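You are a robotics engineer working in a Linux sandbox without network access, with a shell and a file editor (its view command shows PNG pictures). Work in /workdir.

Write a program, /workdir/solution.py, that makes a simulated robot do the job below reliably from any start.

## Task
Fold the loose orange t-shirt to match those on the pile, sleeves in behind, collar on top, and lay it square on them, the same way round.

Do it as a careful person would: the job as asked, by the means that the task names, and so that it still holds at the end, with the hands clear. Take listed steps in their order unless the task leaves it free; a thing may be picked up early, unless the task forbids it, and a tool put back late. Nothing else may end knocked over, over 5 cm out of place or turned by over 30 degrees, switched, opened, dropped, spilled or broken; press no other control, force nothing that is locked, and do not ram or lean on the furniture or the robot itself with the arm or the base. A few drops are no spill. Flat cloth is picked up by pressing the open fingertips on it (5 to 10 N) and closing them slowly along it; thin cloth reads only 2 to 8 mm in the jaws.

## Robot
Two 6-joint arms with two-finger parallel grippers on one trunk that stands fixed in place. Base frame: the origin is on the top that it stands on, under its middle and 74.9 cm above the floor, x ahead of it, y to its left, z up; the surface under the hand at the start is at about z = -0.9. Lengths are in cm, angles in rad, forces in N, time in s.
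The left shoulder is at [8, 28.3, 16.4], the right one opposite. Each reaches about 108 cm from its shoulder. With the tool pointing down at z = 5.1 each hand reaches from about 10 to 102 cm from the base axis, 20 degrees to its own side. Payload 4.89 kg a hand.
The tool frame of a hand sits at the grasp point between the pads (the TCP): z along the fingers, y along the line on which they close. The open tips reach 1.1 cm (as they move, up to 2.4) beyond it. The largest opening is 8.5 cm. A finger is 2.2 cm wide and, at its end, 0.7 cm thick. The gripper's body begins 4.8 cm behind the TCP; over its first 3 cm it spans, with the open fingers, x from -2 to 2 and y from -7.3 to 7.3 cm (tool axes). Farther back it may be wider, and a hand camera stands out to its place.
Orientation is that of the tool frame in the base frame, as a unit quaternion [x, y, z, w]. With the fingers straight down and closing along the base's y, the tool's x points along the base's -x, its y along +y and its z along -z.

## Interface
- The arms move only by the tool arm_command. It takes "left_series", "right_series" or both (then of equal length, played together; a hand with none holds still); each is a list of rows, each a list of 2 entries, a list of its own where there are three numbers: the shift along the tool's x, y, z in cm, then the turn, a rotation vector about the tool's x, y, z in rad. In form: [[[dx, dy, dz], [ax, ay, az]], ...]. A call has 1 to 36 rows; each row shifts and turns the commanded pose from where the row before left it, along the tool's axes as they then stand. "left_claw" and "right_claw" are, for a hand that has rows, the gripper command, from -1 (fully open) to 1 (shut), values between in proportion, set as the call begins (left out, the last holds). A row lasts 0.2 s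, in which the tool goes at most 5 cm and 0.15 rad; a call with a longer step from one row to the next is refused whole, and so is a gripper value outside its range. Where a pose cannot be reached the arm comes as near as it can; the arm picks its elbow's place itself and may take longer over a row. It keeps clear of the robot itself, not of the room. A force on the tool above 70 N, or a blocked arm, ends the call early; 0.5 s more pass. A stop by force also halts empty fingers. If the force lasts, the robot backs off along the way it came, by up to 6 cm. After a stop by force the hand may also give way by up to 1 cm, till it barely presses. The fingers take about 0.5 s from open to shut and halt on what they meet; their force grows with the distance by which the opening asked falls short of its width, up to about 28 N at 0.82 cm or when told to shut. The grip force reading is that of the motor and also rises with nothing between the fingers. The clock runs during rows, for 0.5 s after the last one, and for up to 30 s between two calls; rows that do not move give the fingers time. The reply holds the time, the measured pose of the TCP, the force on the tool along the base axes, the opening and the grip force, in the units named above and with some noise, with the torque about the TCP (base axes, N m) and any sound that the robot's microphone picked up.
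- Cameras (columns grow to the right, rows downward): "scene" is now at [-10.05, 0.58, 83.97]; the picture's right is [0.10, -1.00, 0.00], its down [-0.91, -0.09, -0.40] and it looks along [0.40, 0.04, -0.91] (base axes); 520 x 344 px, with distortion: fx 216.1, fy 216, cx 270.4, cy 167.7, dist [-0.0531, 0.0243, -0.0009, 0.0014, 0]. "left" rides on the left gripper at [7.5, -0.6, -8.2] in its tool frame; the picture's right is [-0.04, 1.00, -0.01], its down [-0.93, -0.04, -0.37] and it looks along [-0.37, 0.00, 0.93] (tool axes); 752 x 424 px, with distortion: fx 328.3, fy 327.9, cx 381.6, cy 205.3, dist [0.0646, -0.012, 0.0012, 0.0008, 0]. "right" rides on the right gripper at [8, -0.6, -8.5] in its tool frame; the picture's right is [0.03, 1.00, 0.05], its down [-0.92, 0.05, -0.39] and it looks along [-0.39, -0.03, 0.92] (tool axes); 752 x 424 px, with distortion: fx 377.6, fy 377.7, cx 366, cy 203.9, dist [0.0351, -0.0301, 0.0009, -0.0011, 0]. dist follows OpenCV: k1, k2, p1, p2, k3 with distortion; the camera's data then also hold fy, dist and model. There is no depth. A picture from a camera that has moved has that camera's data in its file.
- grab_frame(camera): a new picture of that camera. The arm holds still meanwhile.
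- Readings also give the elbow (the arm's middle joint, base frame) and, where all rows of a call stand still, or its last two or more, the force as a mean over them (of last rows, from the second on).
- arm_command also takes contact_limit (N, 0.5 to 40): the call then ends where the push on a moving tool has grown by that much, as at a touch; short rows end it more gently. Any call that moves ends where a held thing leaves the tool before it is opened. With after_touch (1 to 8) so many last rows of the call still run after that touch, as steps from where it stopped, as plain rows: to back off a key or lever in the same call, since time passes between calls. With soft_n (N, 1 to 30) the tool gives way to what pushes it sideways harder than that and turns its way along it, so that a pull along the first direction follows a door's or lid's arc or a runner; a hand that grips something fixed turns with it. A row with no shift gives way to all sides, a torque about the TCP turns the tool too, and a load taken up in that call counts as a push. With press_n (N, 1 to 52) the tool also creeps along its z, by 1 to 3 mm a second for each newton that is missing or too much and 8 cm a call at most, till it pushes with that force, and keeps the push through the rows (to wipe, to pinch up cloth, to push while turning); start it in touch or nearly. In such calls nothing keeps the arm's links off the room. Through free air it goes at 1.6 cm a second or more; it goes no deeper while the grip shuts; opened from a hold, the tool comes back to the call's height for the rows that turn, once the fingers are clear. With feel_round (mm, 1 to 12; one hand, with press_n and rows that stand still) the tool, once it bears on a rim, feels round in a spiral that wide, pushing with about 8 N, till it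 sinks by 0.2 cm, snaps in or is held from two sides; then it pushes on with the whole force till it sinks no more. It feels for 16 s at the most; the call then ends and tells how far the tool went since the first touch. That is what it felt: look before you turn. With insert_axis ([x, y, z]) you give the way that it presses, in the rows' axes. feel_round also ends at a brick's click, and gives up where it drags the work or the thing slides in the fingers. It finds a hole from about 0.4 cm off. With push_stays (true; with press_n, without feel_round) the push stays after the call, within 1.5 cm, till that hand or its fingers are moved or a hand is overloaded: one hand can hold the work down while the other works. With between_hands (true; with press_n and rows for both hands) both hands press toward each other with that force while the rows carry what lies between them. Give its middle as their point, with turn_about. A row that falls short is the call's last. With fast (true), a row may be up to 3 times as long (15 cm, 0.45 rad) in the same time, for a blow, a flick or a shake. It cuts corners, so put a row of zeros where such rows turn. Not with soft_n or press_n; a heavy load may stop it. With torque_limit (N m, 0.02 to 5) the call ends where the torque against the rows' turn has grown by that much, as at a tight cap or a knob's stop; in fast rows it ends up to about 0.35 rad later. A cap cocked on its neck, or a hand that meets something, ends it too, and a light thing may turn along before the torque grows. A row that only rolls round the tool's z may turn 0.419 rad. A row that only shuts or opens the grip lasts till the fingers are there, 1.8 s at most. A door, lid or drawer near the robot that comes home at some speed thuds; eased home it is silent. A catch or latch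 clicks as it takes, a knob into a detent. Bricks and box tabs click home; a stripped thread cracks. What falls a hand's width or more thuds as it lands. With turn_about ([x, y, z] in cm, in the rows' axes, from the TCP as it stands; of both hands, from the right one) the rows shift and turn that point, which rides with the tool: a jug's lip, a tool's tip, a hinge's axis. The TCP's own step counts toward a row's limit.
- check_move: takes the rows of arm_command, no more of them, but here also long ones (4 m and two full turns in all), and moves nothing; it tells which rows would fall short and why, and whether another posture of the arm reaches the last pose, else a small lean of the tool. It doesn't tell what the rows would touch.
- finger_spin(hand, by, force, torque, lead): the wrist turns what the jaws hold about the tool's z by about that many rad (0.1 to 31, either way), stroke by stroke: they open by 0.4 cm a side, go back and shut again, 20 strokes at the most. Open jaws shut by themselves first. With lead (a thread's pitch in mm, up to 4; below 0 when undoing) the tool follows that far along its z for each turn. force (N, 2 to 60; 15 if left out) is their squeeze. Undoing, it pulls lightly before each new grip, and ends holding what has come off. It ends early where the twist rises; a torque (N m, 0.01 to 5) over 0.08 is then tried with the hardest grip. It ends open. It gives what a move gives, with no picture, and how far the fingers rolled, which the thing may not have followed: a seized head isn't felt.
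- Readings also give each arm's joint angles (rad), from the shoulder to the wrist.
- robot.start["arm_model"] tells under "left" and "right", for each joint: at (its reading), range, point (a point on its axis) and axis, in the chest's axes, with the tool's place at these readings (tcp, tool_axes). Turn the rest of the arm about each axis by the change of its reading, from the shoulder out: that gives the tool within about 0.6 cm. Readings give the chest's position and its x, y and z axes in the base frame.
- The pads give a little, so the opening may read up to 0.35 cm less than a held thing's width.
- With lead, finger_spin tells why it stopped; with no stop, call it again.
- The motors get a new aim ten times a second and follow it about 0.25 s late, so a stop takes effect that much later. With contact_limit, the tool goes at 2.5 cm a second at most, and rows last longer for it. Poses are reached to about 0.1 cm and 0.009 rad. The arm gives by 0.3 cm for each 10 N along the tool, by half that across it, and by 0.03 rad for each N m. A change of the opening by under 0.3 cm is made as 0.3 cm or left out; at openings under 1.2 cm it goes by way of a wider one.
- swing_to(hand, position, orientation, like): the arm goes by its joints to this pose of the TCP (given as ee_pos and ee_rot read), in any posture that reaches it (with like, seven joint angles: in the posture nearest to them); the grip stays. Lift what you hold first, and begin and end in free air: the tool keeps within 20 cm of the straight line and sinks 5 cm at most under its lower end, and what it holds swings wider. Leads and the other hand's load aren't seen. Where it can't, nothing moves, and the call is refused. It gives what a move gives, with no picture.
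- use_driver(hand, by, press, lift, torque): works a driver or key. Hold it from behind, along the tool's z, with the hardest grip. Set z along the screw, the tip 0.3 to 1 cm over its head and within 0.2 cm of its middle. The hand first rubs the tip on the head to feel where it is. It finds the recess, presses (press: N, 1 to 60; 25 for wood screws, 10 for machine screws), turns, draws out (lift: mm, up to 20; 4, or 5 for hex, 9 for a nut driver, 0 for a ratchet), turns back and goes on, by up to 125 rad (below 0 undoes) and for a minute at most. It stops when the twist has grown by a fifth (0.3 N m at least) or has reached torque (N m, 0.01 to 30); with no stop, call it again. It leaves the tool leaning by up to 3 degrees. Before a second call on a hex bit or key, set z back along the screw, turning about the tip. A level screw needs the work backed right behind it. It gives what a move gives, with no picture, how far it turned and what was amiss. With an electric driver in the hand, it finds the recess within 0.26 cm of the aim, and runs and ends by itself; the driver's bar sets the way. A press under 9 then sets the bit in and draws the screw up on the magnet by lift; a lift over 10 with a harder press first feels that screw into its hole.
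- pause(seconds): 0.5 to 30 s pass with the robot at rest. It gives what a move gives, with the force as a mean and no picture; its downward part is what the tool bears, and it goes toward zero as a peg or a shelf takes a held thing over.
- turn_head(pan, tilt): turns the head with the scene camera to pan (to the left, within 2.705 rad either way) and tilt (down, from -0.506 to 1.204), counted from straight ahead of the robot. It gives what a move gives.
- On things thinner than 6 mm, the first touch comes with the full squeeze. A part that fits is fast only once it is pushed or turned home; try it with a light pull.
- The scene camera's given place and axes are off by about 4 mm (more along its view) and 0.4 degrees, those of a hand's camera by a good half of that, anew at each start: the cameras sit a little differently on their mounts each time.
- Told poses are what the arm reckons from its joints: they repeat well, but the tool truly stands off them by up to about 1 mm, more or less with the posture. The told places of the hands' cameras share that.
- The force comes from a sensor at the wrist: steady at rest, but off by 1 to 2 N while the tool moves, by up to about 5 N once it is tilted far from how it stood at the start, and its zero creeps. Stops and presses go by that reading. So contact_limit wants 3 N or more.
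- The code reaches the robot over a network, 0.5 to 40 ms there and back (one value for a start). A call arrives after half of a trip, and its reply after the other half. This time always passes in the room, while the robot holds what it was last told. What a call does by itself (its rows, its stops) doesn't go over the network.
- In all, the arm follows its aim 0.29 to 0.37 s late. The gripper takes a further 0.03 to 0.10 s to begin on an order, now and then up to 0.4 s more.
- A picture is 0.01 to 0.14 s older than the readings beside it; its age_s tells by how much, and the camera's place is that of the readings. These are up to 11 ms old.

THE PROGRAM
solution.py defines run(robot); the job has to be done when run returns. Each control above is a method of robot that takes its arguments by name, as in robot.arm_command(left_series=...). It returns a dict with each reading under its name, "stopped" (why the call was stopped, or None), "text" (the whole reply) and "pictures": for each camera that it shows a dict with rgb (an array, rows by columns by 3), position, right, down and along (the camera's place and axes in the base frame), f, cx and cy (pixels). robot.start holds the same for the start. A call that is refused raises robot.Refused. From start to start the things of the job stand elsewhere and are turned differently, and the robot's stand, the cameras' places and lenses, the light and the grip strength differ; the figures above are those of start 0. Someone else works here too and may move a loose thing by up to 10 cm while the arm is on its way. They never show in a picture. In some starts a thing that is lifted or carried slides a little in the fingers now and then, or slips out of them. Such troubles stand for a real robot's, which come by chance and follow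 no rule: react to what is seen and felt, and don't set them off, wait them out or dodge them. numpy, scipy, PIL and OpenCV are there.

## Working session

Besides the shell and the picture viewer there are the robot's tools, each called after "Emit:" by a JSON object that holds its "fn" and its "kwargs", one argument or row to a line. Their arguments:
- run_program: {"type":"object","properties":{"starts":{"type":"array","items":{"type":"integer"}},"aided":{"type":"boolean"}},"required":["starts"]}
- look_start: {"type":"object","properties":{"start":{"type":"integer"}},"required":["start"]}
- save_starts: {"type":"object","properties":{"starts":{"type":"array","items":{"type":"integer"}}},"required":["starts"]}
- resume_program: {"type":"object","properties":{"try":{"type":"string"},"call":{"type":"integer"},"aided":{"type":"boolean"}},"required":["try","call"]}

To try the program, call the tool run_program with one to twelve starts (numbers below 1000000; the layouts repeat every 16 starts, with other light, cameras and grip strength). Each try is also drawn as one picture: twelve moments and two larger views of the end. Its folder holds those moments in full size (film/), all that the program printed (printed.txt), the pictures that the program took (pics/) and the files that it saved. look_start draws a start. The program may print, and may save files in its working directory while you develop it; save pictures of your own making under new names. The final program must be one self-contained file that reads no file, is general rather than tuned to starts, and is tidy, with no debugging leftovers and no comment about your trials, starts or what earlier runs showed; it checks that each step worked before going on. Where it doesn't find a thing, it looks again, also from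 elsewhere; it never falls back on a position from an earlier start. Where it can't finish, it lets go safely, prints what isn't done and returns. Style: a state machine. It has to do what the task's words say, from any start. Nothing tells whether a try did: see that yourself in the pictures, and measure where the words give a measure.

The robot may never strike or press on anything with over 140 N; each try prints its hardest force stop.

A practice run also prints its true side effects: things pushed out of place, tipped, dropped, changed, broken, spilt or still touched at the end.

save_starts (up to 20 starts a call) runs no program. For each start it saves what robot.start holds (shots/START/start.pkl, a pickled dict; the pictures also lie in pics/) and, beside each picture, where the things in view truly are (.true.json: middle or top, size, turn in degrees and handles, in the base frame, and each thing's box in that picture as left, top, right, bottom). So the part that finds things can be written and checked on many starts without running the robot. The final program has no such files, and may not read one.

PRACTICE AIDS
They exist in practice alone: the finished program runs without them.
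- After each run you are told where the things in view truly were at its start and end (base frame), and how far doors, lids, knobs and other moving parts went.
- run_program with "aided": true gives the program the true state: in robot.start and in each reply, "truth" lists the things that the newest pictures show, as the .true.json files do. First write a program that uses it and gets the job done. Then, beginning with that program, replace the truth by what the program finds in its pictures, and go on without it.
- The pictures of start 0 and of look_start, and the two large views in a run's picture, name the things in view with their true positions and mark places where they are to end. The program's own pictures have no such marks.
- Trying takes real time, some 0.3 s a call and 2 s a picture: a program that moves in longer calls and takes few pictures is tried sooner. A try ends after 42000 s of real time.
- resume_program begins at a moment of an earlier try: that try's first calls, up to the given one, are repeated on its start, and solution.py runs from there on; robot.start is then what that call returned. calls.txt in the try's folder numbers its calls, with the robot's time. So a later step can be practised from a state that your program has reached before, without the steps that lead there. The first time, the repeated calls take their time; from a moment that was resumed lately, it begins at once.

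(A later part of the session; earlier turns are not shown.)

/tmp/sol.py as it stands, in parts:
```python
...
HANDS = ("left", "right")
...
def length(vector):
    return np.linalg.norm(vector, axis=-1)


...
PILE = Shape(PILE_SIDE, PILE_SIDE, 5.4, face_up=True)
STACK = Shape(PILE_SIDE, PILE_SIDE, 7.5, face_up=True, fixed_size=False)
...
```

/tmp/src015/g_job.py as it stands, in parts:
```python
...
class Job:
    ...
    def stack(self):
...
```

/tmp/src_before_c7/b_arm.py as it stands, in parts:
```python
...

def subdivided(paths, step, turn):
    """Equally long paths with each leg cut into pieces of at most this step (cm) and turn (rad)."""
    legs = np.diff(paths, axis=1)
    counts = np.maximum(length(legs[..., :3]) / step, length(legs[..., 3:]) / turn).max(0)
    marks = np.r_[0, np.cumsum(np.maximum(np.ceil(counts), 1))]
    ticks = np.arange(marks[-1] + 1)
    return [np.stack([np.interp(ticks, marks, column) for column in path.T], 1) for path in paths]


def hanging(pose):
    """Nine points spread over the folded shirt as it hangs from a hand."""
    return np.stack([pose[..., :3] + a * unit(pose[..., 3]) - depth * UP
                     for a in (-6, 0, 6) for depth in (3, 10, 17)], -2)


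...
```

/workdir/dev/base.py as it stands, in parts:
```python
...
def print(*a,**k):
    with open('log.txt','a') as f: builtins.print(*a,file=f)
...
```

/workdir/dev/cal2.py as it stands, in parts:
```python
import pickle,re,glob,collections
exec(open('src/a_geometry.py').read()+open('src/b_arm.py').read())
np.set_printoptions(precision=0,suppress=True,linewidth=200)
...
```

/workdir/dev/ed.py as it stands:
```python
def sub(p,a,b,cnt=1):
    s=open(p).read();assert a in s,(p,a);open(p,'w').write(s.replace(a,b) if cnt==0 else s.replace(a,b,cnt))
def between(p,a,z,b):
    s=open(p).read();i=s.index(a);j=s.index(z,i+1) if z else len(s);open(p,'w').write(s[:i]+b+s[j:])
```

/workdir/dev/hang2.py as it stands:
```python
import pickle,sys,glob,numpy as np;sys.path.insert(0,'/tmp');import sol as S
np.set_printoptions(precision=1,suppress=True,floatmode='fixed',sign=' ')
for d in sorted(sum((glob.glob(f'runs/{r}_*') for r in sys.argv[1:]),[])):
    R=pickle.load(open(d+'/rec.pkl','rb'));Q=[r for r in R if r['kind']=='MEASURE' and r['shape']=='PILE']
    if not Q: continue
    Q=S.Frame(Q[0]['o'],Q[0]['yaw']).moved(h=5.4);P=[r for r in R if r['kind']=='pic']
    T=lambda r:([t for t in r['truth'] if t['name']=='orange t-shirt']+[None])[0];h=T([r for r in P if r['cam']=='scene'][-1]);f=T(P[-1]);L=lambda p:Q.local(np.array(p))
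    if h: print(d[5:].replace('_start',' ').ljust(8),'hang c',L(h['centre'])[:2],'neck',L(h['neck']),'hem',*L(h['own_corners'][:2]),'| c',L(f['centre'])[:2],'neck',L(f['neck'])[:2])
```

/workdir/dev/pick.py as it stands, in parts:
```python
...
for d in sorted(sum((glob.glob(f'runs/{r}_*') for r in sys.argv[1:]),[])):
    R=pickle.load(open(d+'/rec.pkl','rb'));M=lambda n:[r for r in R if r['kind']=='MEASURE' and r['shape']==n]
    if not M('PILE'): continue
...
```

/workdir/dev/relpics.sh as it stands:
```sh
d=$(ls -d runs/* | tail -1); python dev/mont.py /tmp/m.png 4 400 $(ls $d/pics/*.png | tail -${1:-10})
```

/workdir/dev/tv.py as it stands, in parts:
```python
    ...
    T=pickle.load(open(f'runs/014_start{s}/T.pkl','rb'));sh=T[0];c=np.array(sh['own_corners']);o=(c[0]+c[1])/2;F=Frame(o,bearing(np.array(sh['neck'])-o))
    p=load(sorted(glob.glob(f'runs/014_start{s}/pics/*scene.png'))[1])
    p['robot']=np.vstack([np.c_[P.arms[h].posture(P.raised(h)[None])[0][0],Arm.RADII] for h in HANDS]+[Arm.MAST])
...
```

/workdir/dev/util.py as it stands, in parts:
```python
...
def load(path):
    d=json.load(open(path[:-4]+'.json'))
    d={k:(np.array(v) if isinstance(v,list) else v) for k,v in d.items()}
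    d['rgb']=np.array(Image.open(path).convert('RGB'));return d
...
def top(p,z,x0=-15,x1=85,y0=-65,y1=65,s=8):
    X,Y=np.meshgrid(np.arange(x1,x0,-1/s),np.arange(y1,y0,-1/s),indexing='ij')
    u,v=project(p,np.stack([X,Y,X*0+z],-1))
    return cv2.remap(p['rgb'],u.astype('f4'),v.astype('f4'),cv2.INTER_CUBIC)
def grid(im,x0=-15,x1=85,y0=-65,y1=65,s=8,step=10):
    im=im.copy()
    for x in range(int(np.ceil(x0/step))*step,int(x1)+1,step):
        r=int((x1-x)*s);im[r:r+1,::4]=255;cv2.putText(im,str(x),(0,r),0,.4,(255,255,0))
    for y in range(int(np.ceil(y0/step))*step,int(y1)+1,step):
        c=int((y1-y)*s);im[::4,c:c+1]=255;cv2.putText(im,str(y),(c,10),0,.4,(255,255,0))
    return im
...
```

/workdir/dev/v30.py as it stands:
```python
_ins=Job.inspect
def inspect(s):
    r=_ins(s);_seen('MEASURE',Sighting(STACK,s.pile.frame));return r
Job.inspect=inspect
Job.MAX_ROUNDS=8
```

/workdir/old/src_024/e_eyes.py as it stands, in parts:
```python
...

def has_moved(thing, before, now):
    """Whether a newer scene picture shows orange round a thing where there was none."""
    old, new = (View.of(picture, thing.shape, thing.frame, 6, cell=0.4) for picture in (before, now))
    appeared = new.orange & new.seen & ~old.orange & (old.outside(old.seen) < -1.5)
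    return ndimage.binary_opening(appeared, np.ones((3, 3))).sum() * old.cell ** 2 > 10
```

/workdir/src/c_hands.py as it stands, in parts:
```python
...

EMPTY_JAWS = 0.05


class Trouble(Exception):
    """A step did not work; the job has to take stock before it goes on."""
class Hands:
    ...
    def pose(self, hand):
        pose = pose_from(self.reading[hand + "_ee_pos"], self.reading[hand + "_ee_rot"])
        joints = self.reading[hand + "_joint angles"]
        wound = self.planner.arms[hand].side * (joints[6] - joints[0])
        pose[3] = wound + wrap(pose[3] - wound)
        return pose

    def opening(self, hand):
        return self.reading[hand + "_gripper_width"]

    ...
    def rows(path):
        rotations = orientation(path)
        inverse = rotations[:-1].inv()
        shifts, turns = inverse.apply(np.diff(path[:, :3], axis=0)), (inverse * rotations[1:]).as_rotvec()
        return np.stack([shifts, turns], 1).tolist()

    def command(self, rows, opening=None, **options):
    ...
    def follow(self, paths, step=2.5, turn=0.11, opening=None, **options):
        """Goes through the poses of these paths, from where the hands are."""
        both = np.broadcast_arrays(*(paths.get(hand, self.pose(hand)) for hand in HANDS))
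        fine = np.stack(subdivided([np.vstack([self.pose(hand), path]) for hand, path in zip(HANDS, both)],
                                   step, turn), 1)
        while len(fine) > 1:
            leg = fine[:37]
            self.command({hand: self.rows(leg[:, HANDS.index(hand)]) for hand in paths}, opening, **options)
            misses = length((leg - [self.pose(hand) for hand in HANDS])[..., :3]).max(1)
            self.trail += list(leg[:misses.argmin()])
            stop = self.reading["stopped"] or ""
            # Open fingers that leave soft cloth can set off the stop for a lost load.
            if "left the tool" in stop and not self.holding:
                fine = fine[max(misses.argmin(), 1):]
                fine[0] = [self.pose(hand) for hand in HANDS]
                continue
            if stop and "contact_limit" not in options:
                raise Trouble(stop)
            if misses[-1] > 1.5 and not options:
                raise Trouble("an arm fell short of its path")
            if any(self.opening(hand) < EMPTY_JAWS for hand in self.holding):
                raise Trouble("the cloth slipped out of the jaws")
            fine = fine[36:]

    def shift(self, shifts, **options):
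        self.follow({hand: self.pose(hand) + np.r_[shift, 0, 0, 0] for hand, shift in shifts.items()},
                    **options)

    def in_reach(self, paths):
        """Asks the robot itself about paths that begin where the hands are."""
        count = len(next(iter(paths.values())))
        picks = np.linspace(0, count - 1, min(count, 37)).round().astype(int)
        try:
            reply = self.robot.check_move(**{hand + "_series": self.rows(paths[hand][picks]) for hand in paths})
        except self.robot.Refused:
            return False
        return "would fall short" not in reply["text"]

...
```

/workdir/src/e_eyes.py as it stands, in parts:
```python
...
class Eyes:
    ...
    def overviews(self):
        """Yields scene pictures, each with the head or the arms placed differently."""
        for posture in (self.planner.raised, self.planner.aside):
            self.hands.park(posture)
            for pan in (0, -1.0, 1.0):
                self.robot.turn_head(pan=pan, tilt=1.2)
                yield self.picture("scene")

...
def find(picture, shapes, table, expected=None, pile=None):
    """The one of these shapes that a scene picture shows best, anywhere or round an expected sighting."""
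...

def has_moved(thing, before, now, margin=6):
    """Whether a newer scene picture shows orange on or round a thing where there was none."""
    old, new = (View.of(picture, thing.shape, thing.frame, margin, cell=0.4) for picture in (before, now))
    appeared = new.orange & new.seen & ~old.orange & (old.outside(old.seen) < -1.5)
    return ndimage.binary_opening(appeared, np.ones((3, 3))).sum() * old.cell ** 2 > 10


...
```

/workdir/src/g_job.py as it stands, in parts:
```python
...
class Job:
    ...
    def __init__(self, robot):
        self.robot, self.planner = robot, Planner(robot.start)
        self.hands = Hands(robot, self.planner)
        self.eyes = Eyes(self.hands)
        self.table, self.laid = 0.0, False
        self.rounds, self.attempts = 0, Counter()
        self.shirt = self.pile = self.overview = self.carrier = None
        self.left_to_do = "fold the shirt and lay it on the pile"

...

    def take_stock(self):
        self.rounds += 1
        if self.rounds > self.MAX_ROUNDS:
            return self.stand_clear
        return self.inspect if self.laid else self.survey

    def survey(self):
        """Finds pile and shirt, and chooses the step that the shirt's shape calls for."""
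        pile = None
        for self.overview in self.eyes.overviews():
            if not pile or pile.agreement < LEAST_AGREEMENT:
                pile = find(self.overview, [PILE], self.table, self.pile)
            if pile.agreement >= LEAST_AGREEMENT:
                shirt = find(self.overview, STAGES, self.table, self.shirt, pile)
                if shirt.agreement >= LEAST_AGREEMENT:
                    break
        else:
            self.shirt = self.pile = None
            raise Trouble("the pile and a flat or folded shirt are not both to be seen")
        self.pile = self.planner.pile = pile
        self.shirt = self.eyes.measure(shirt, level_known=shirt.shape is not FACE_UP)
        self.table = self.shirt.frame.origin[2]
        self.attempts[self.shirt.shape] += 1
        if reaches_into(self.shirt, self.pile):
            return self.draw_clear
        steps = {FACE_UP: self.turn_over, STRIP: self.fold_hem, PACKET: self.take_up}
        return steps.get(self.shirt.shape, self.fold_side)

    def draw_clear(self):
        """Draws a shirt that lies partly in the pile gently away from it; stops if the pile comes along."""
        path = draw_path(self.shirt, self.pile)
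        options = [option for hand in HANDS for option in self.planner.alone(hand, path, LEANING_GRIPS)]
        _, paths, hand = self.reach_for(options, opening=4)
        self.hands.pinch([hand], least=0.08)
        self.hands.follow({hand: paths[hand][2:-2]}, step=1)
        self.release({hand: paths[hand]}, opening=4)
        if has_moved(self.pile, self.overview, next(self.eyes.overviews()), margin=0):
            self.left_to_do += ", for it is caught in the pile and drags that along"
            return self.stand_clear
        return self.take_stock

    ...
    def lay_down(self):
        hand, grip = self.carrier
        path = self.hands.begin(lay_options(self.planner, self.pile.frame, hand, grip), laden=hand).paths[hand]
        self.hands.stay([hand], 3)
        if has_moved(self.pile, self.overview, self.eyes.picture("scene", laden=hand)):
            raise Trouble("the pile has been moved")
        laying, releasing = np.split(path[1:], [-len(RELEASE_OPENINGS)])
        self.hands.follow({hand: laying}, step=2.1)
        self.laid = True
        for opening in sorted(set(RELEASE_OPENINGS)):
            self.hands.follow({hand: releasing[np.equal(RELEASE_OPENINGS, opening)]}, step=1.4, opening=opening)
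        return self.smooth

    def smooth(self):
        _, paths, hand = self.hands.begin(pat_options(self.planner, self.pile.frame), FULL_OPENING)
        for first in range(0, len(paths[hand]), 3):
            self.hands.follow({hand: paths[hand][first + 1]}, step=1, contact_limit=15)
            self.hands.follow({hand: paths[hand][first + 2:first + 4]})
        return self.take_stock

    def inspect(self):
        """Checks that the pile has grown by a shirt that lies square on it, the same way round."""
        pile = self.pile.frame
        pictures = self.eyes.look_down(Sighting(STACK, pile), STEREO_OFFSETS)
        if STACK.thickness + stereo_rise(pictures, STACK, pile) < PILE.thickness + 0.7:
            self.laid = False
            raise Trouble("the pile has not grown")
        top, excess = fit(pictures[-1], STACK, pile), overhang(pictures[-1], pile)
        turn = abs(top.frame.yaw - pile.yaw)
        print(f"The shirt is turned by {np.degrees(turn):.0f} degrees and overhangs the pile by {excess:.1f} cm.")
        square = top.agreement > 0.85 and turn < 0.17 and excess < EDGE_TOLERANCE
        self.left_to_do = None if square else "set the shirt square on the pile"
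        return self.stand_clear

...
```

```bash
cd /workdir; python dev/final.py 043; python dev/insp.py 043; python dev/hang2.py 043; grep -B3 -A12 "STATE smooth" runs/043_start1053/log.txt | cut -c1-330
```

```text
1040 top 2.8 centre [0.2, 33.3, 0.9] neck [0.1, 44.3, 1.0] corners [[7.9, 44.1], [-7.9, 43.2], [-8.6, 24.6], [9.0, 24.5]]
1041 top 2.8 centre [-0.1, 34.6, 0.9] neck [-0.5, 45.7, 0.8] corners [[7.5, 45.7], [-6.0, 46.6], [-8.4, 26.1], [8.8, 25.7]]
1045 top 2.6 centre [0.2, 33.3, 0.9] neck [0.5, 44.5, 0.7] corners [[5.8, 45.8], [-7.9, 43.8], [-8.8, 24.1], [9.6, 24.4]]
1046 top 2.6 centre [-0.2, 33.8, 0.9] neck [0.5, 44.9, 1.2] corners [[-8.1, 44.5], [-9.1, 24.7], [9.1, 24.4], [9.1, 43.6]]
1047 top 3.2 centre [0.7, 32.8, 0.9] neck [0.9, 43.8, 0.7] corners [[8.6, 43.1], [-6.1, 44.3], [-8.1, 24.1], [8.4, 24.0]]
1049 top 2.6 centre [0.3, 33.8, 0.9] neck [0.7, 44.8, 1.4] corners [[9.3, 43.3], [-8.1, 44.0], [-8.3, 25.0], [8.5, 24.3]]
1051 top 2.5 centre [-0.4, 32.9, 0.8] neck [-1.0, 43.9, 0.7] corners [[-8.0, 43.4], [-8.5, 23.9], [8.7, 24.7], [6.8, 43.7]]
1052 top 2.6 centre [-0.2, 33.4, 0.9] neck [-0.8, 44.6, 1.3] corners [[9.4, 44.0], [-8.7, 44.3], [-8.6, 23.9], [8.9, 23.5]]
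1053 top 4.1 centre [-0.2, 33.1, 1.8] neck [-0.6, 44.2, 2.4] corners [[6.4, 44.3], [-7.0, 44.4], [-9.3, 25.2], [8.7, 24.4]]
1054 top 3.1 centre [-0.2, 33.2, 1.1] neck [-1.2, 44.3, 1.2] corners [[-6.3, 45.6], [-8.1, 23.7], [9.1, 24.7], [7.3, 43.9]]
1055 top 3.3 centre [0.4, 34.1, 1.0] neck [0.1, 45.9, 1.0] corners [[8.1, 45.2], [-6.4, 45.4], [-7.0, 24.8], [8.9, 25.2]]
043 1040  0 strip -1.7 pack -0.5 g 1.05 t 0.6 0.0 | crease -0.8 collar 0.1 side 0.1 sun 0.3 1.5 yaw 1
043 1041  1 strip -1.3 pack -0.4 g 1.0 t 0.1 0.0 | crease -0.8 collar 1.9 side 0.1 sun 0.7 3.2 yaw 5
043 1045  5 strip -1.2 pack -0.1 g 0.96 t 0.4 -0.0 | crease -0.4 collar 0.5 side 0.5 sun -0.1 1.2 yaw 1
043 1046  6 strip -1.4 pack -0.6 g 0.96 t 0.4 0.0 | crease -0.6 collar 1.7 side 0.5 sun 0.7 1.9 yaw 0
043 1047  7 strip -1.9 pack -0.4 g 1.05 t 0.6 -0.3 | crease -0.2 collar 0.1 side 0.5 sun 1.1 1.3 yaw 2
043 1049  9 strip -1.4 pack -0.4 g 0.92 t 0.5 0.0 | crease -0.8 collar 1.1 side 0.5 sun 0.4 1.7 yaw -2
043 1051  11 strip -1.2 pack 0.4 g 1.15 t 0.1 0.3 | crease 0.0 collar 0.1 side 0.2 sun -0.5 0.7 yaw 1
043 1052  12 strip -0.8 pack 0.3 g 0.96 t 0.4 0.0 | crease -0.2 collar 1.1 side 0.4 sun -0.5 1.2 yaw -2
043 1053  13 strip -1.5 pack -0.8 g 0.92 t 0.6 0.0 | crease -0.4 collar 0.9 side 0.6 sun -0.4 1.5 yaw -0
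043 1054  14 strip -0.4 pack -0.2 g 0.92 t 0.6 0.0 | crease -0.6 collar 0.5 side 0.3 sun 0.2 1.2 yaw 4
043 1055  15 strip -2.4 pack -1.0 g 0.97 t 0.6 -0.3 | crease -1.0 collar 1.1 side 0.3 sun 1.2 2.8 yaw 5
043 1040 hang c [  0.1  48.1] neck [-0.2 52.0  4.4] hem [-2.3 46.9  3.6] [  1.2  47.6   4.0] | c [  0.2  33.3] neck [  0.1  44.3]
043 1041 hang c [-0.2 49.7] neck [-0.4 49.6  3.8] hem [-3.0 49.8  2.9] [  0.1  48.2   3.8] | c [-0.1 34.6] neck [-0.5 45.7]
043 1045 hang c [  0.4  48.5] neck [-0.1 53.0  4.7] hem [-2.9 47.4  3.0] [  3.4  47.7   3.5] | c [  0.2  33.3] neck [  0.5  44.5]
043 1046 hang c [-0.2 48.4] neck [  0.8  53.3   4.3] hem [-2.5 48.6  3.5] [  1.4  48.8   3.5] | c [-0.2 33.8] neck [  0.5  44.9]
043 1047 hang c [  0.1  46.4] neck [  0.8  45.6   4.6] hem [-1.9 46.1  3.3] [  1.4  43.1   3.8] | c [  0.7  32.8] neck [  0.9  43.8]
043 1049 hang c [  0.2  48.6] neck [  1.0  50.7   3.6] hem [-3.1 48.1  2.9] [  2.3  47.1   2.9] | c [  0.3  33.8] neck [  0.7  44.8]
043 1051 hang c [-0.1 45.4] neck [-0.3 49.3  5.3] hem [-3.4 46.1  3.2] [  1.2  44.6   2.8] | c [-0.4 32.9] neck [-1.0 43.9]
043 1052 hang c [-0.1 48.7] neck [-0.2 52.1  4.2] hem [-3.3 48.2  3.0] [  4.1  46.4   3.4] | c [-0.2 33.4] neck [-0.8 44.6]
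043 1053 hang c [-0.2 48.3] neck [-0.9 52.3  4.6] hem [-2.2 47.3  3.2] [  1.5  47.8   3.6] | c [-0.2 33.1] neck [-0.6 44.2]
043 1054 hang c [-0.1 44.1] neck [  0.0  50.4   5.0] hem [-2.7 45.6  3.5] [  1.6  44.5   3.1] | c [-0.2 33.2] neck [-1.2 44.3]
043 1055 hang c [-0.0 47.9] neck [  1.5  51.9   3.1] hem [-2.7 47.8  3.8] [  2.2  45.6   3.5] | c [  0.4  34.1] neck [  0.1  45.9]
[2132] 104 t=193 {'right_series': 2, 'right_claw': 0.18}  | r [-11.72, -23.65, 10.0] F[-1.5, -2.0, -0.1] w3.49 , tilt: [0.0, 1.201]
[2151] 105 t=194 {'right_series': 1, 'right_claw': -0.41}  | r [-11.7, -23.57, 10.76] F[-1.5, -1.1, -0.1] w6.01 , tilt: [0.0, 1.201]
[2173] 106 t=198 {'right_series': 14, 'right_claw': -1.0}  | r [-18.72, -25.29, 17.9] F[0.3, -0.1, 0.3] w8.48 , tilt: [0.0, 1.201]
[2173] STATE smooth
[2208] 108 t=206 {'left_series': 36, 'left_claw': -1.0, 'right_series': 36, 'right_claw': -1.0}  | l [6.64, -15.72, 20.05] F[0.1, -0.7, 0.8] w8.53 | r [44.67, -52.18, 48.74] F[0.0, -0.1, 0.1] w8.48 , tilt: [0.0, 1.201]
[2208] STATE let_go
[2209] 109 t=207 {'left_series': 2, 'left_claw': -1.0}  | l [6.67, -15.71, 20.08] F[0.1, -0.7, 1.0] w8.53 , tilt: [0.0, 1.201]
[2209] 110 t=208 {'right_series': 2, 'right_claw': -1.0}  | r [44.69, -52.2, 48.73] F[0.2, -0.3, 0.2] w8.48 , tilt: [0.0, 1.201]
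[2210] 111 t=209 {'left_series': 1, 'right_series': 1}  | l [6.67, -15.71, 20.08] F[-0.3, -0.2, 0.6] w8.53 | r [44.69, -52.2, 48.73] F[0.1, -0.1, 0.3] w8.48 , tilt: [0.0, 1.201]
[2210] STATE take_stock
[2210] STATE inspect
[2237] 113 t=217 {'right_series': 36, 'right_claw': -1.0, 'left_series': 36, 'left_claw': -1.0}  | l [46.94, 28.19, 38.92] F[0.1, -0.8, -0.5] w8.53 | r [-8.27, -23.7, 44.57] F[-0.7, -0.8, 0.3] w8.48 , tilt: [0.0, 1.201]
[2238] 114 t=219 {'right_series': 5, 'right_claw': -1.0, 'left_series': 5, 'left_claw': -1.0}  | l [50.31, 32.97, 39.86] F[0.2, -0.3, 0.0] w8.53 | r [-10.94, -31.05, 39.05] F[-0.3, -0.9, 0.3] w8.48 , tilt: [0.0, 1.201]
[2238] BEGIN -4.6 {'right': [[3.37, -0.25, -0.06], [3.37, -0.25, -0.06]]}
[2239] 115 t=220 {'right_series': 2}  | r [-11.11, -31.12, 39.06] F[-0.6, -0.7, 0.0] w8.48 , tilt: [0.0, 1.201]
[2239] 116 pic right
```

View /tmp/f.png

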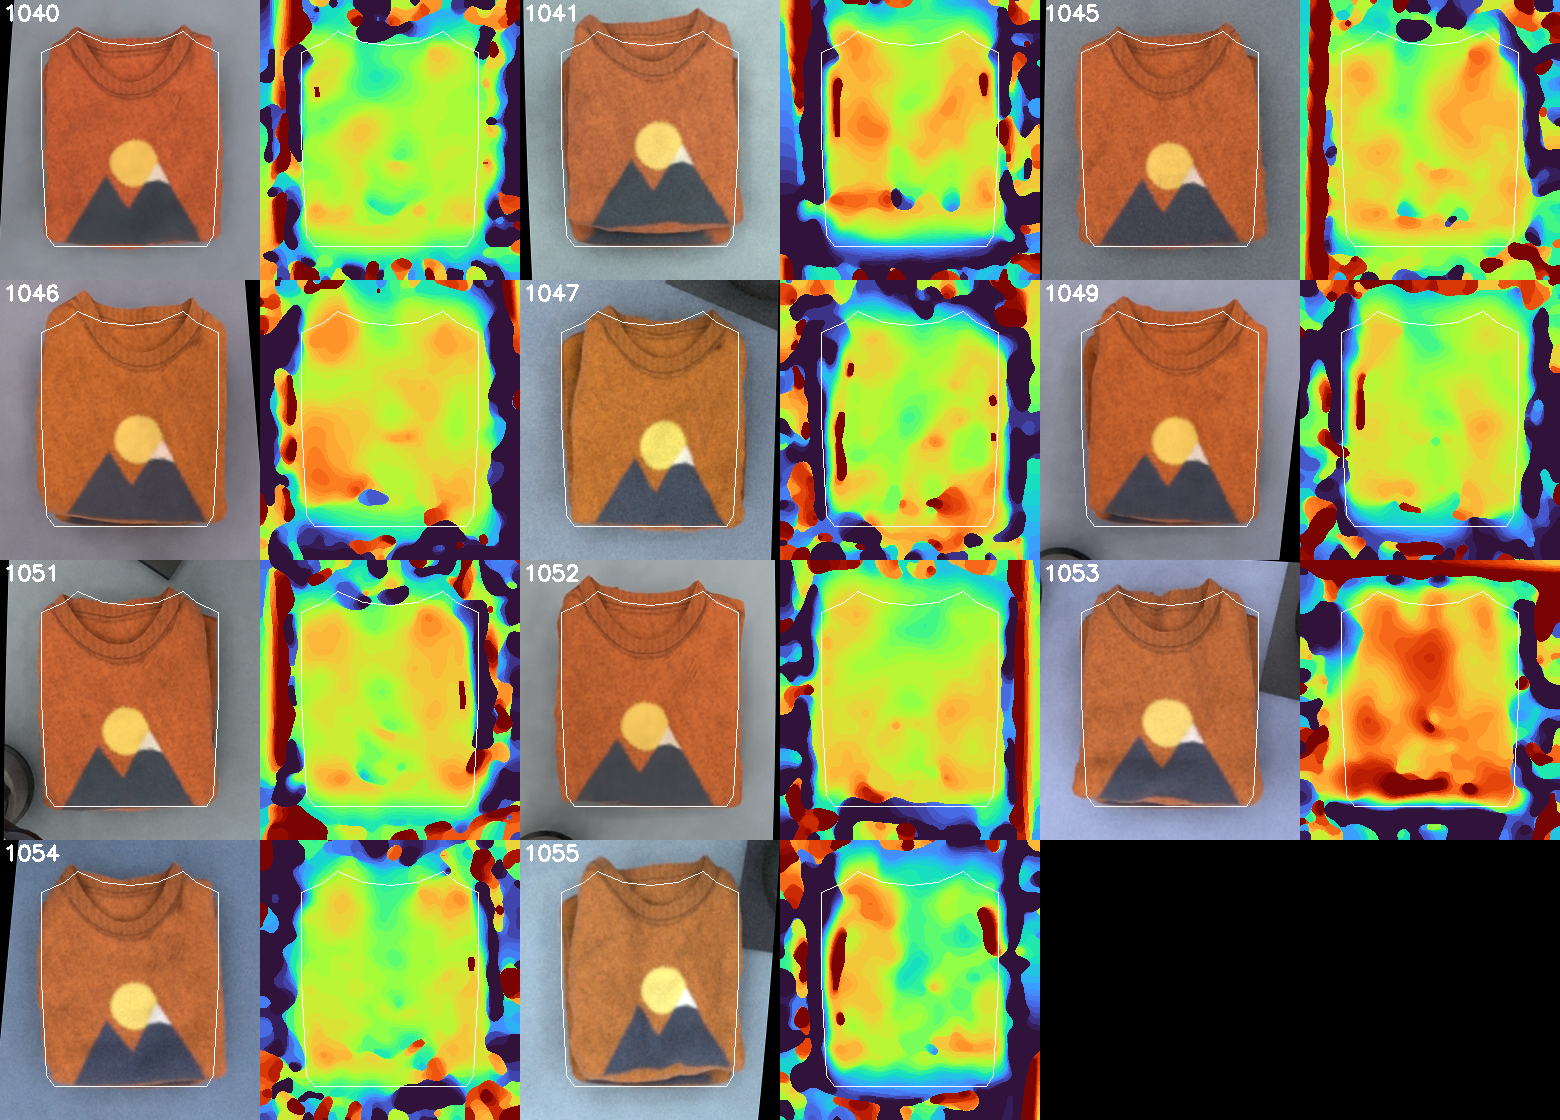

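View /workdir/runs/043_start1043/film.png

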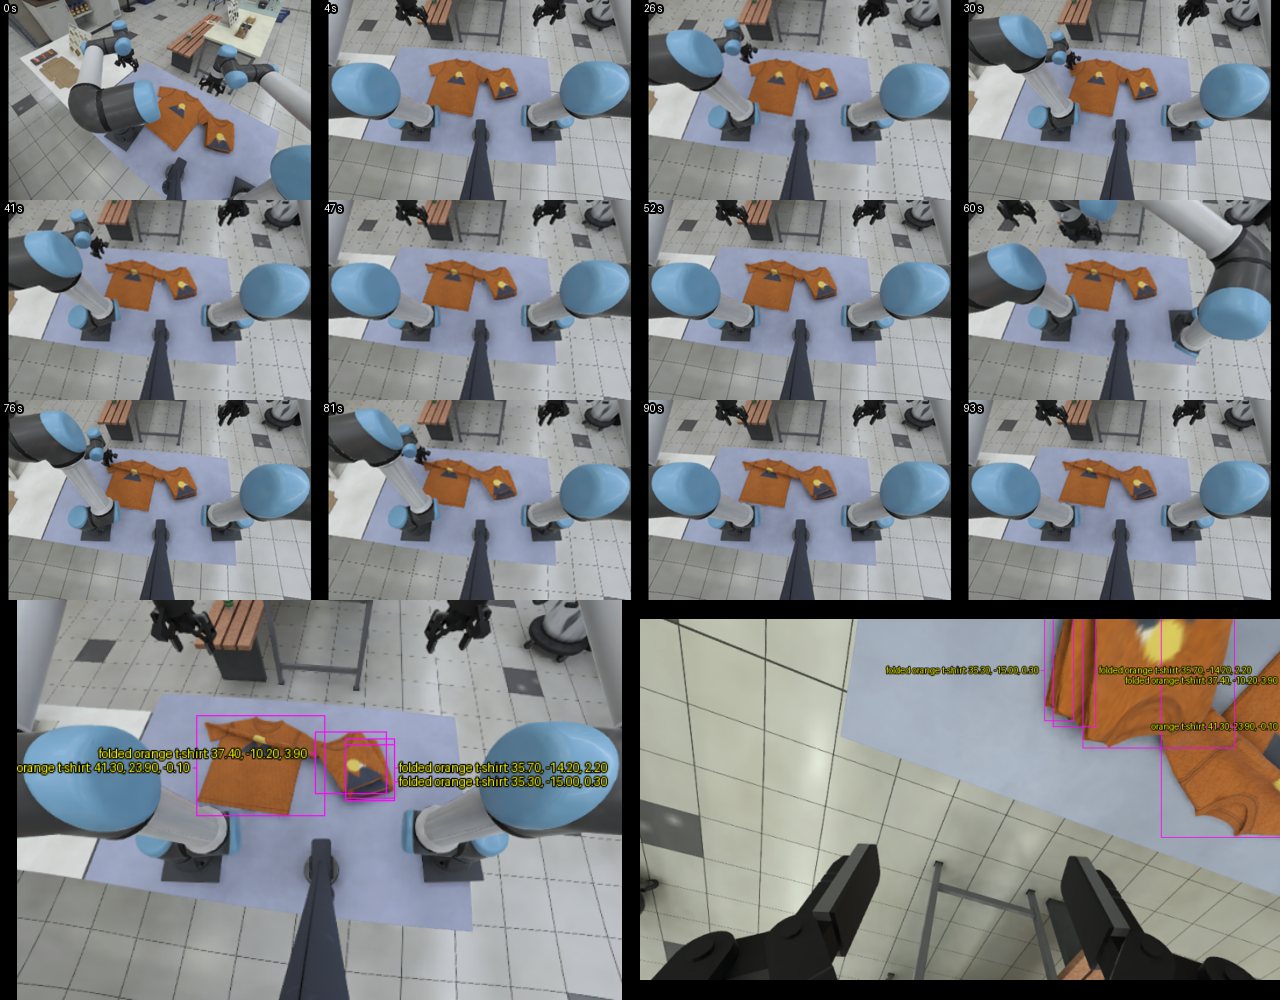

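```bash
cd /workdir && grep "FIND\|MEASURE\|STATE" runs/043_start1043/log.txt; for d in runs/0{30,33}_start1021 runs/030_start1019 runs/033_start1035 runs/043_start1051; do echo $d; grep -A4 "STATE smooth" $d/log.txt | cut -c1-250; done; grep -h CHECK runs/043_*/log.txt | cut -c1-300; sed -n 105,110p runs/043_start1053/calls.txt
```

```text
[   0] STATE take_stock
[   0] STATE survey
[   5] FIND PILE [ 35.  -14.3   0. ] 15 agree 0.92 [0. 0.]
[  11] FIND FACE_UP [36.1 18.   0. ] 350 agree 0.94 [0. 0.]
[  27] MEASURE FACE_UP [36.9 18.  -0.2] 350 agree 0.94 [0. 0.]
[  27] STATE draw_clear
[  27] STATE reach_for
[ 292] STATE release
[ 328] STATE take_stock
[ 328] STATE survey
[ 331] FIND PILE [ 35.6 -12.9  -0.2] 22 agree 0.94 [0. 0.]
[ 332] FIND FACE_UP [38.9 21.  -0.2] 349 agree 0.70 [0. 0.]
[ 342] MEASURE FACE_UP [39.1 21.  -0.2] 348 agree 0.80 [0. 0.]
[ 342] STATE draw_clear
[ 342] STATE reach_for
[ 473] STATE release
[ 500] STATE stand_clear
runs/030_start1021
[2343] STATE smooth
[2384] 109 t=221 {'left_series': 36, 'left_claw': -1.0, 'right_series': 36, 'right_claw': -1.0}  | l [5.15, -19.37, 21.16] F[0.6, 0.4, -0.2] w8.51 | r [44.19, -63.71, 41.1] F[0.3, 0.6, 0.1] w8.51 , tilt: [0.0, 1.201]
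[2386] 110 t=223 {'left_series': 8, 'left_claw': -1.0, 'right_series': 8, 'right_claw': -1.0}  | l [-16.5, -22.29, 12.59] F[0.3, 0.5, -0.3] w8.51 | r [44.3, -65.64, 39.97] F[0.3, -0.3, 0.2] w8.51 , tilt: [0.0, 1.201]
[2386] BEGIN -1.3 {'left': [[-2.91, 0.0, 0.0], [-2.91, 0.0, 0.0]]}
[2425] 111 t=226 {'contact_limit': 15, 'left_series': 6}  | l [-16.39, -22.45, 7.42] F[-0.1, 0.6, 0.6] w8.51 , tilt: [0.0, 1.201]
runs/033_start1021
[2312] STATE smooth
[2369] 110 t=228 {'left_series': 36, 'left_claw': -1.0, 'right_series': 36, 'right_claw': -1.0}  | l [39.41, 17.01, 47.71] F[-1.9, 1.2, 0.2] w8.49 | r [42.47, -58.79, 35.23] F[0.7, -0.6, 0.1] w8.51 , tilt: [0.0, 1.201]
[2374] 111 t=233 {'left_series': 22, 'left_claw': -1.0, 'right_series': 22, 'right_claw': -1.0}  | l [-16.55, -22.39, 12.9] F[0.3, 0.3, -0.1] w8.49 | r [44.35, -65.47, 40.13] F[0.1, -0.8, 0.1] w8.51 , tilt: [0.0, 1.201]
[2374] BEGIN -1.3 {'left': [[0.23, 0.0, 0.0], [0.23, 0.0, 0.0]]}
[2405] 112 t=236 {'contact_limit': 15, 'left_series': 6}  | l [-16.39, -22.41, 7.37] F[-0.2, 0.4, 0.9] w8.51 , tilt: [0.0, 1.201]
runs/030_start1019
[1802] STATE smooth
[1819] 109 t=193 {'right_series': 24, 'right_claw': -1.0, 'left_series': 24, 'left_claw': -1.0}  | l [50.13, 33.1, 39.99] F[0.3, 0.4, 0.1] w8.53 | r [-10.89, -9.59, 11.39] F[0.3, 0.2, 0.0] w8.49 , tilt: [0.0, 1.199]
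[1819] BEGIN -1.7 {'right': [[-0.98, 0.0, 0.0], [-0.98, 0.0, 0.0]]}
[1883] 110 t=196 {'contact_limit': 15, 'right_series': 6}  | r [-10.84, -9.47, 6.06] F[-0.2, 0.5, 0.9] w8.53 , tilt: [0.0, 1.199]
[1921] 111 t=198 {'right_series': 5}  | r [-14.85, -12.29, 11.39] F[0.3, 0.2, -1.3] w8.49 , tilt: [0.0, 1.199]
runs/033_start1035
[1927] STATE smooth
[1939] 108 t=201 {'right_series': 24, 'right_claw': -1.0, 'left_series': 24, 'left_claw': -1.0}  | l [50.16, 33.07, 40.08] F[0.0, 0.3, 0.5] w8.52 | r [-10.89, -9.56, 11.7] F[-0.7, 0.1, 1.1] w8.52 , tilt: [0.002, 1.199]
[1939] BEGIN -1.5 {'right': [[-0.99, 0.0, 0.0], [-0.99, 0.0, 0.0]]}
[1995] 109 t=204 {'contact_limit': 15, 'right_series': 6}  | r [-10.83, -9.5, 6.38] F[-0.2, -0.1, 2.0] w8.52 , tilt: [0.002, 1.199]
[2018] 110 t=205 {'right_series': 5}  | r [-14.97, -12.33, 11.59] F[-0.1, 0.1, 1.0] w8.52 , tilt: [0.002, 1.199]
runs/043_start1051
[1793] STATE smooth
[1797] 108 t=201 {'right_series': 24, 'right_claw': -1.0, 'left_series': 24, 'left_claw': -1.0}  | l [50.06, 33.08, 39.96] F[0.5, 0.3, 0.0] w8.51 | r [-10.71, -9.3, 11.94] F[-0.1, -0.6, 0.1] w8.51 , tilt: [0.002, 1.201]
[1797] BEGIN -1.6 {'right': [[-0.98, 0.0, 0.0], [-0.98, 0.0, 0.0]]}
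[1829] 109 t=204 {'contact_limit': 15, 'right_series': 6}  | r [-10.69, -9.43, 6.47] F[-0.4, 0.1, 1.1] w8.51 , tilt: [0.002, 1.201]
[1845] 110 t=205 {'right_series': 6}  | r [-14.92, -12.25, 11.9] F[0.0, -0.5, -0.5] w8.51 , tilt: [0.002, 1.201]
105 194.3 s arm_command
106 197.8 s arm_command
107 198.9 s check_move
108 206.0 s arm_command
109 207.1 s arm_command
110 208.1 s arm_command
```

View /workdir/runs/043_start1053/film.png

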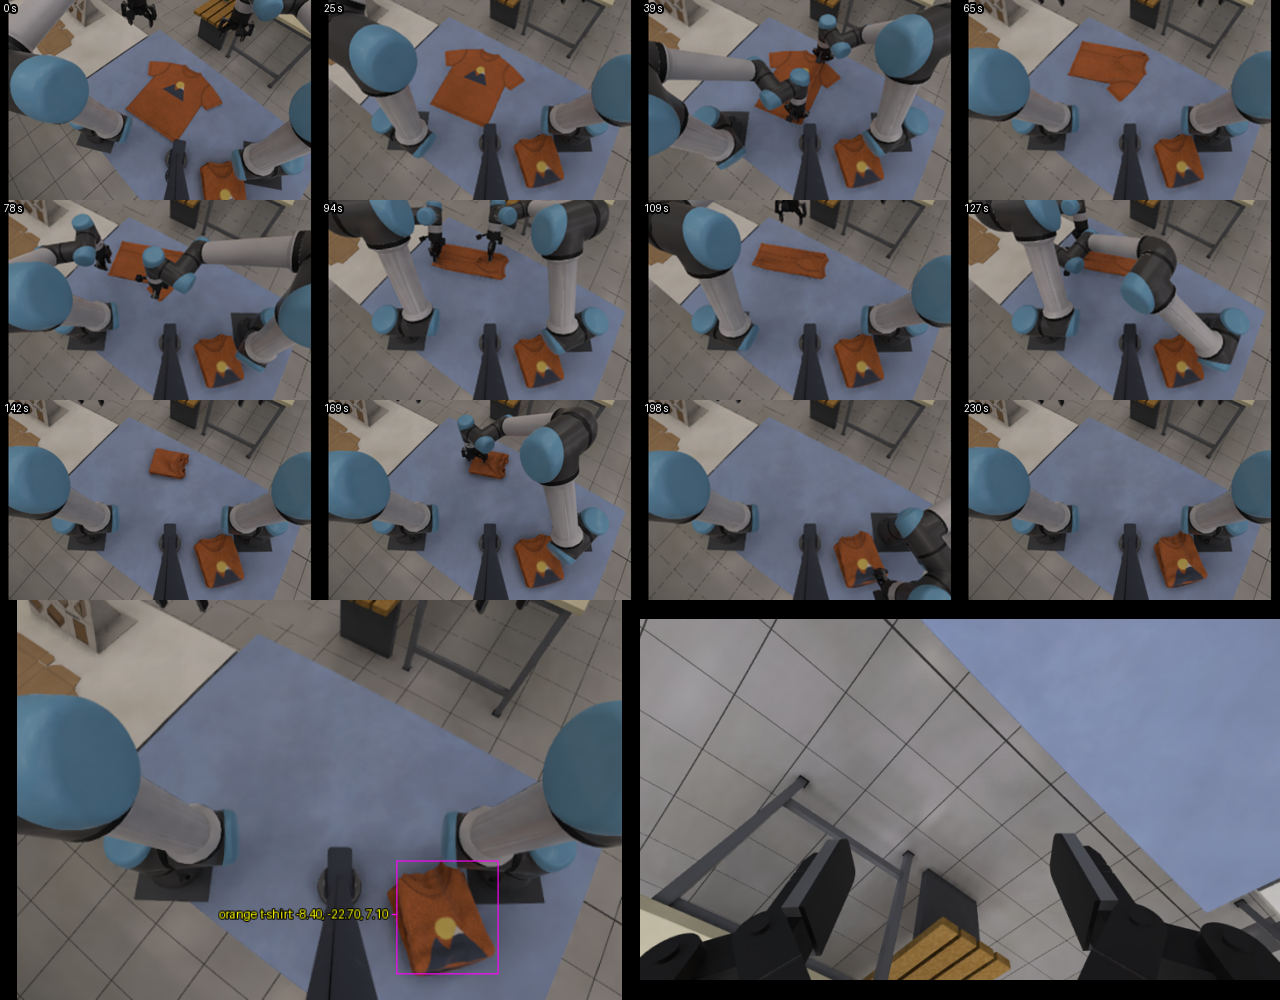

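```bash
cd /workdir && python - <<'E'
import sys;sys.path.insert(0,'dev')
from ed import *
p='src/c_hands.py'
between(p,"        both = np.broadcast_arrays(","    def shift(",'''        ahead = np.stack(np.broadcast_arrays(*(np.atleast_2d(paths.get(hand, self.pose(hand))) for hand in HANDS)), 1)
        while len(ahead):
            fine = subdivided(np.vstack([[self.poses()], ahead]), step, turn)
            leg, ahead = fine[:MAX_ROWS + 1], fine[MAX_ROWS + 1:]
            self.command({hand: self.rows(leg[:, HANDS.index(hand)]) for hand in paths}, opening, **options)
            misses = length((leg - self.poses())[..., :3]).max(1)
            self.trail += list(leg[:misses.argmin()])
            stop = self.reading["stopped"] or ""
            # Open fingers that leave soft cloth can set off the stop for a lost load.
            if "left the tool" in stop and not self.holding:
                ahead = fine[misses.argmin() + 2:]
            elif stop and "contact_limit" not in options:
                raise Trouble(stop)
            elif misses[-1] > 1.5 + 0.02 * misses[0] and not options:
                raise Trouble("an arm fell short of its path")
            if any(self.opening(hand) < EMPTY_JAWS for hand in self.holding):
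                raise Trouble("the cloth slipped out of the jaws")

''')
sub(p,"EMPTY_JAWS = 0.05\n","EMPTY_JAWS = 0.05\nMAX_ROWS = 36\n")
sub(p,"min(count, 37)","min(count, MAX_ROWS + 1)")
sub(p,"    def opening(self, hand):","    def poses(self):\n        return np.array([self.pose(hand) for hand in HANDS])\n\n    def opening(self, hand):")
p='src/b_arm.py'
between(p,"def subdivided(","def hanging(",'''def subdivided(pairs, step, turn):
    """A path of both hands' poses with each leg cut into pieces of at most this step (cm) and turn (rad)."""
    legs = np.diff(pairs, axis=0)
    counts = np.ceil(np.maximum(length(legs[..., :3]) / step, length(legs[..., 3:]) / turn).max(1))
    return np.vstack([pairs[:1]] + [np.linspace(start, end, max(int(count), 1) + 1)[1:]
                                    for start, end, count in zip(pairs, pairs[1:], counts)])


''')
p='src/e_eyes.py'
sub(p,"def has_moved(thing, before, now, margin=6):","def has_moved(thing, before, now):")
sub(p,"thing.frame, margin, cell=0.4)","thing.frame, 6, cell=0.4)")
p='src/g_job.py'
sub(p,"        self.table, self.laid = 0.0, False\n","        self.table, self.due = 0.0, self.survey\n")
between(p,"    def take_stock(self):","    def survey",'''    def take_stock(self):
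        """Goes on with the state that is due, unless too many rounds have gone by."""
        self.rounds += 1
        return self.due if self.rounds <= self.MAX_ROUNDS else self.stand_clear

''')
sub(p,"        if has_moved(self.pile, self.overview, next(self.eyes.overviews()), margin=0):\n",'''        pile = find(next(self.eyes.overviews()), [PILE], self.table, self.pile)
        if length(pile.frame(*PILE.outline.T) - self.pile.frame(*PILE.outline.T)).max() > 1.3:
''')
sub(p,"        self.laid = True\n","        self.due = self.smooth\n")
sub(p,'''    def smooth(self):
''','''    def smooth(self):
        self.attempts[STACK] += 1
        if self.attempts[STACK] >= 3:
            self.due = self.inspect
''')
sub(p,'''[first + 2:first + 4]})
''','''[first + 2:first + 4]})
        self.due = self.inspect
''')
sub(p,"            self.laid = False\n","            self.due = self.survey\n")
E
python dev/mk.py dev/v30.py; python dev/fake2.py 13; grep BEGIN /tmp/fake/log.txt | tail -4
```

```text
The shirt is turned by 0 degrees and overhangs the pile by 0.0 cm.
The shirt lies folded on the pile.
t 224.59999999999982
[  14] BEGIN 4.0 {'right': [[-1.97, -0.11, 0.05], [-1.97, 0.0, 0.0]]}
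[  14] BEGIN 4.0 {'right': [[1.83, 0.0, 0.0], [1.83, -0.58, -0.15]]}
[  16] BEGIN -1.6 {'left': [[-2.88, 0.0, 0.0], [-2.88, 0.0, 0.0]]}
[  17] BEGIN -4.5 {'right': [[3.4, -0.23, -0.06], [3.4, -0.23, -0.06]]}
```

```bash
cd /workdir && cat > /tmp/lay2.py <<'E'
import sys,glob,pickle;sys.path.insert(0,'dev')
from util import *
ims=[];D={}
for s in range(16):
    d=[d for d in sorted(glob.glob('runs/0[34]*_start*')) if int(d.split('start')[1])%16==s and d[5:8] in('030','033','043')][-1]
    f=sorted(glob.glob(d+'/pics/*scene.png'))[1];R=pickle.load(open(d+'/rec.pkl','rb'))
    F=[r for r in R if r['kind']=='MEASURE'][0];Q=[r for r in R if r['kind']=='FIND' and r['shape']=='PILE' and r['agree']>.55][0]
    c=lambda r,l:r['o'][:2]+l*np.array([np.cos(r['yaw']),np.sin(r['yaw'])]);w=lambda a:round((np.degrees(a)+180)%360-180)
    v=c(Q,34)-c(F,22);y=F['yaw']
    print(s,c(F,22).round(),w(F['yaw']),'pile',c(Q,34).round(),w(Q['yaw']),'rel a %.0f l %.0f'%(v@[np.sin(y),-np.cos(y)],v@[np.cos(y),np.sin(y)]),w(Q['yaw']-y))
    D[s]=(f,(F['o'],F['yaw']),(Q['o'],Q['yaw']))
    p=load(f);k=dict(x0=-40,x1=100,y0=-80,y1=80,s=2.5)
    im=grid(top(p,-.5,**k),step=20,**k);cv2.putText(im,str(s),(30,35),0,.9,(0,255,0),2);ims.append(im)
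pickle.dump(D,open('dev/L.pkl','wb'))
Image.fromarray(np.vstack([np.hstack(ims[i:i+4]) for i in range(0,16,4)])).save('/tmp/m.png')
E
python /tmp/lay2.py
```

```text
0 [32.  2.] 47 pile [ 59. -27.] 65 rel a 39 l -3 19
1 [47. 23.] -1 pile [ 25. -14.] 65 rel a 38 l -21 67
2 [40.  1.] 20 pile [ 46. -46.] -57 rel a 46 l -9 -77
3 [36. 18.] -10 pile [ 35. -14.] 15 rel a 32 l 4 26
4 [27.  1.] 69 pile [ 56. -22.] 39 rel a 35 l -11 -30
5 [41.  8.] 21 pile [ 53. -42.] 21 rel a 51 l -7 0
6 [45. 26.] -16 pile [ 24. -14.] -46 rel a 44 l -10 -30
7 [ 29. -15.] -154 pile [29. 37.] -154 rel a 46 l -23 0
8 [38. -3.] 14 pile [ 47. -39.] -24 rel a 37 l -1 -38
9 [41. 20.] -7 pile [ 21. -12.] 4 rel a 35 l -16 11
10 [30.  3.] -173 pile [36. 38.] 90 rel a 34 l -10 -96
11 [36.  7.] -42 pile [ -8. -17.] -56 rel a 48 l -17 -14
12 [42. 27.] -8 pile [ 21. -12.] 0 rel a 41 l -15 8
13 [34.  9.] -23 pile [ -8. -23.] 14 rel a 46 l -26 37
14 [30.  4.] -176 pile [37. 40.] 167 rel a 35 l -9 -18
15 [ 32. -20.] -150 pile [22. 24.] -168 rel a 43 l -13 -17
```

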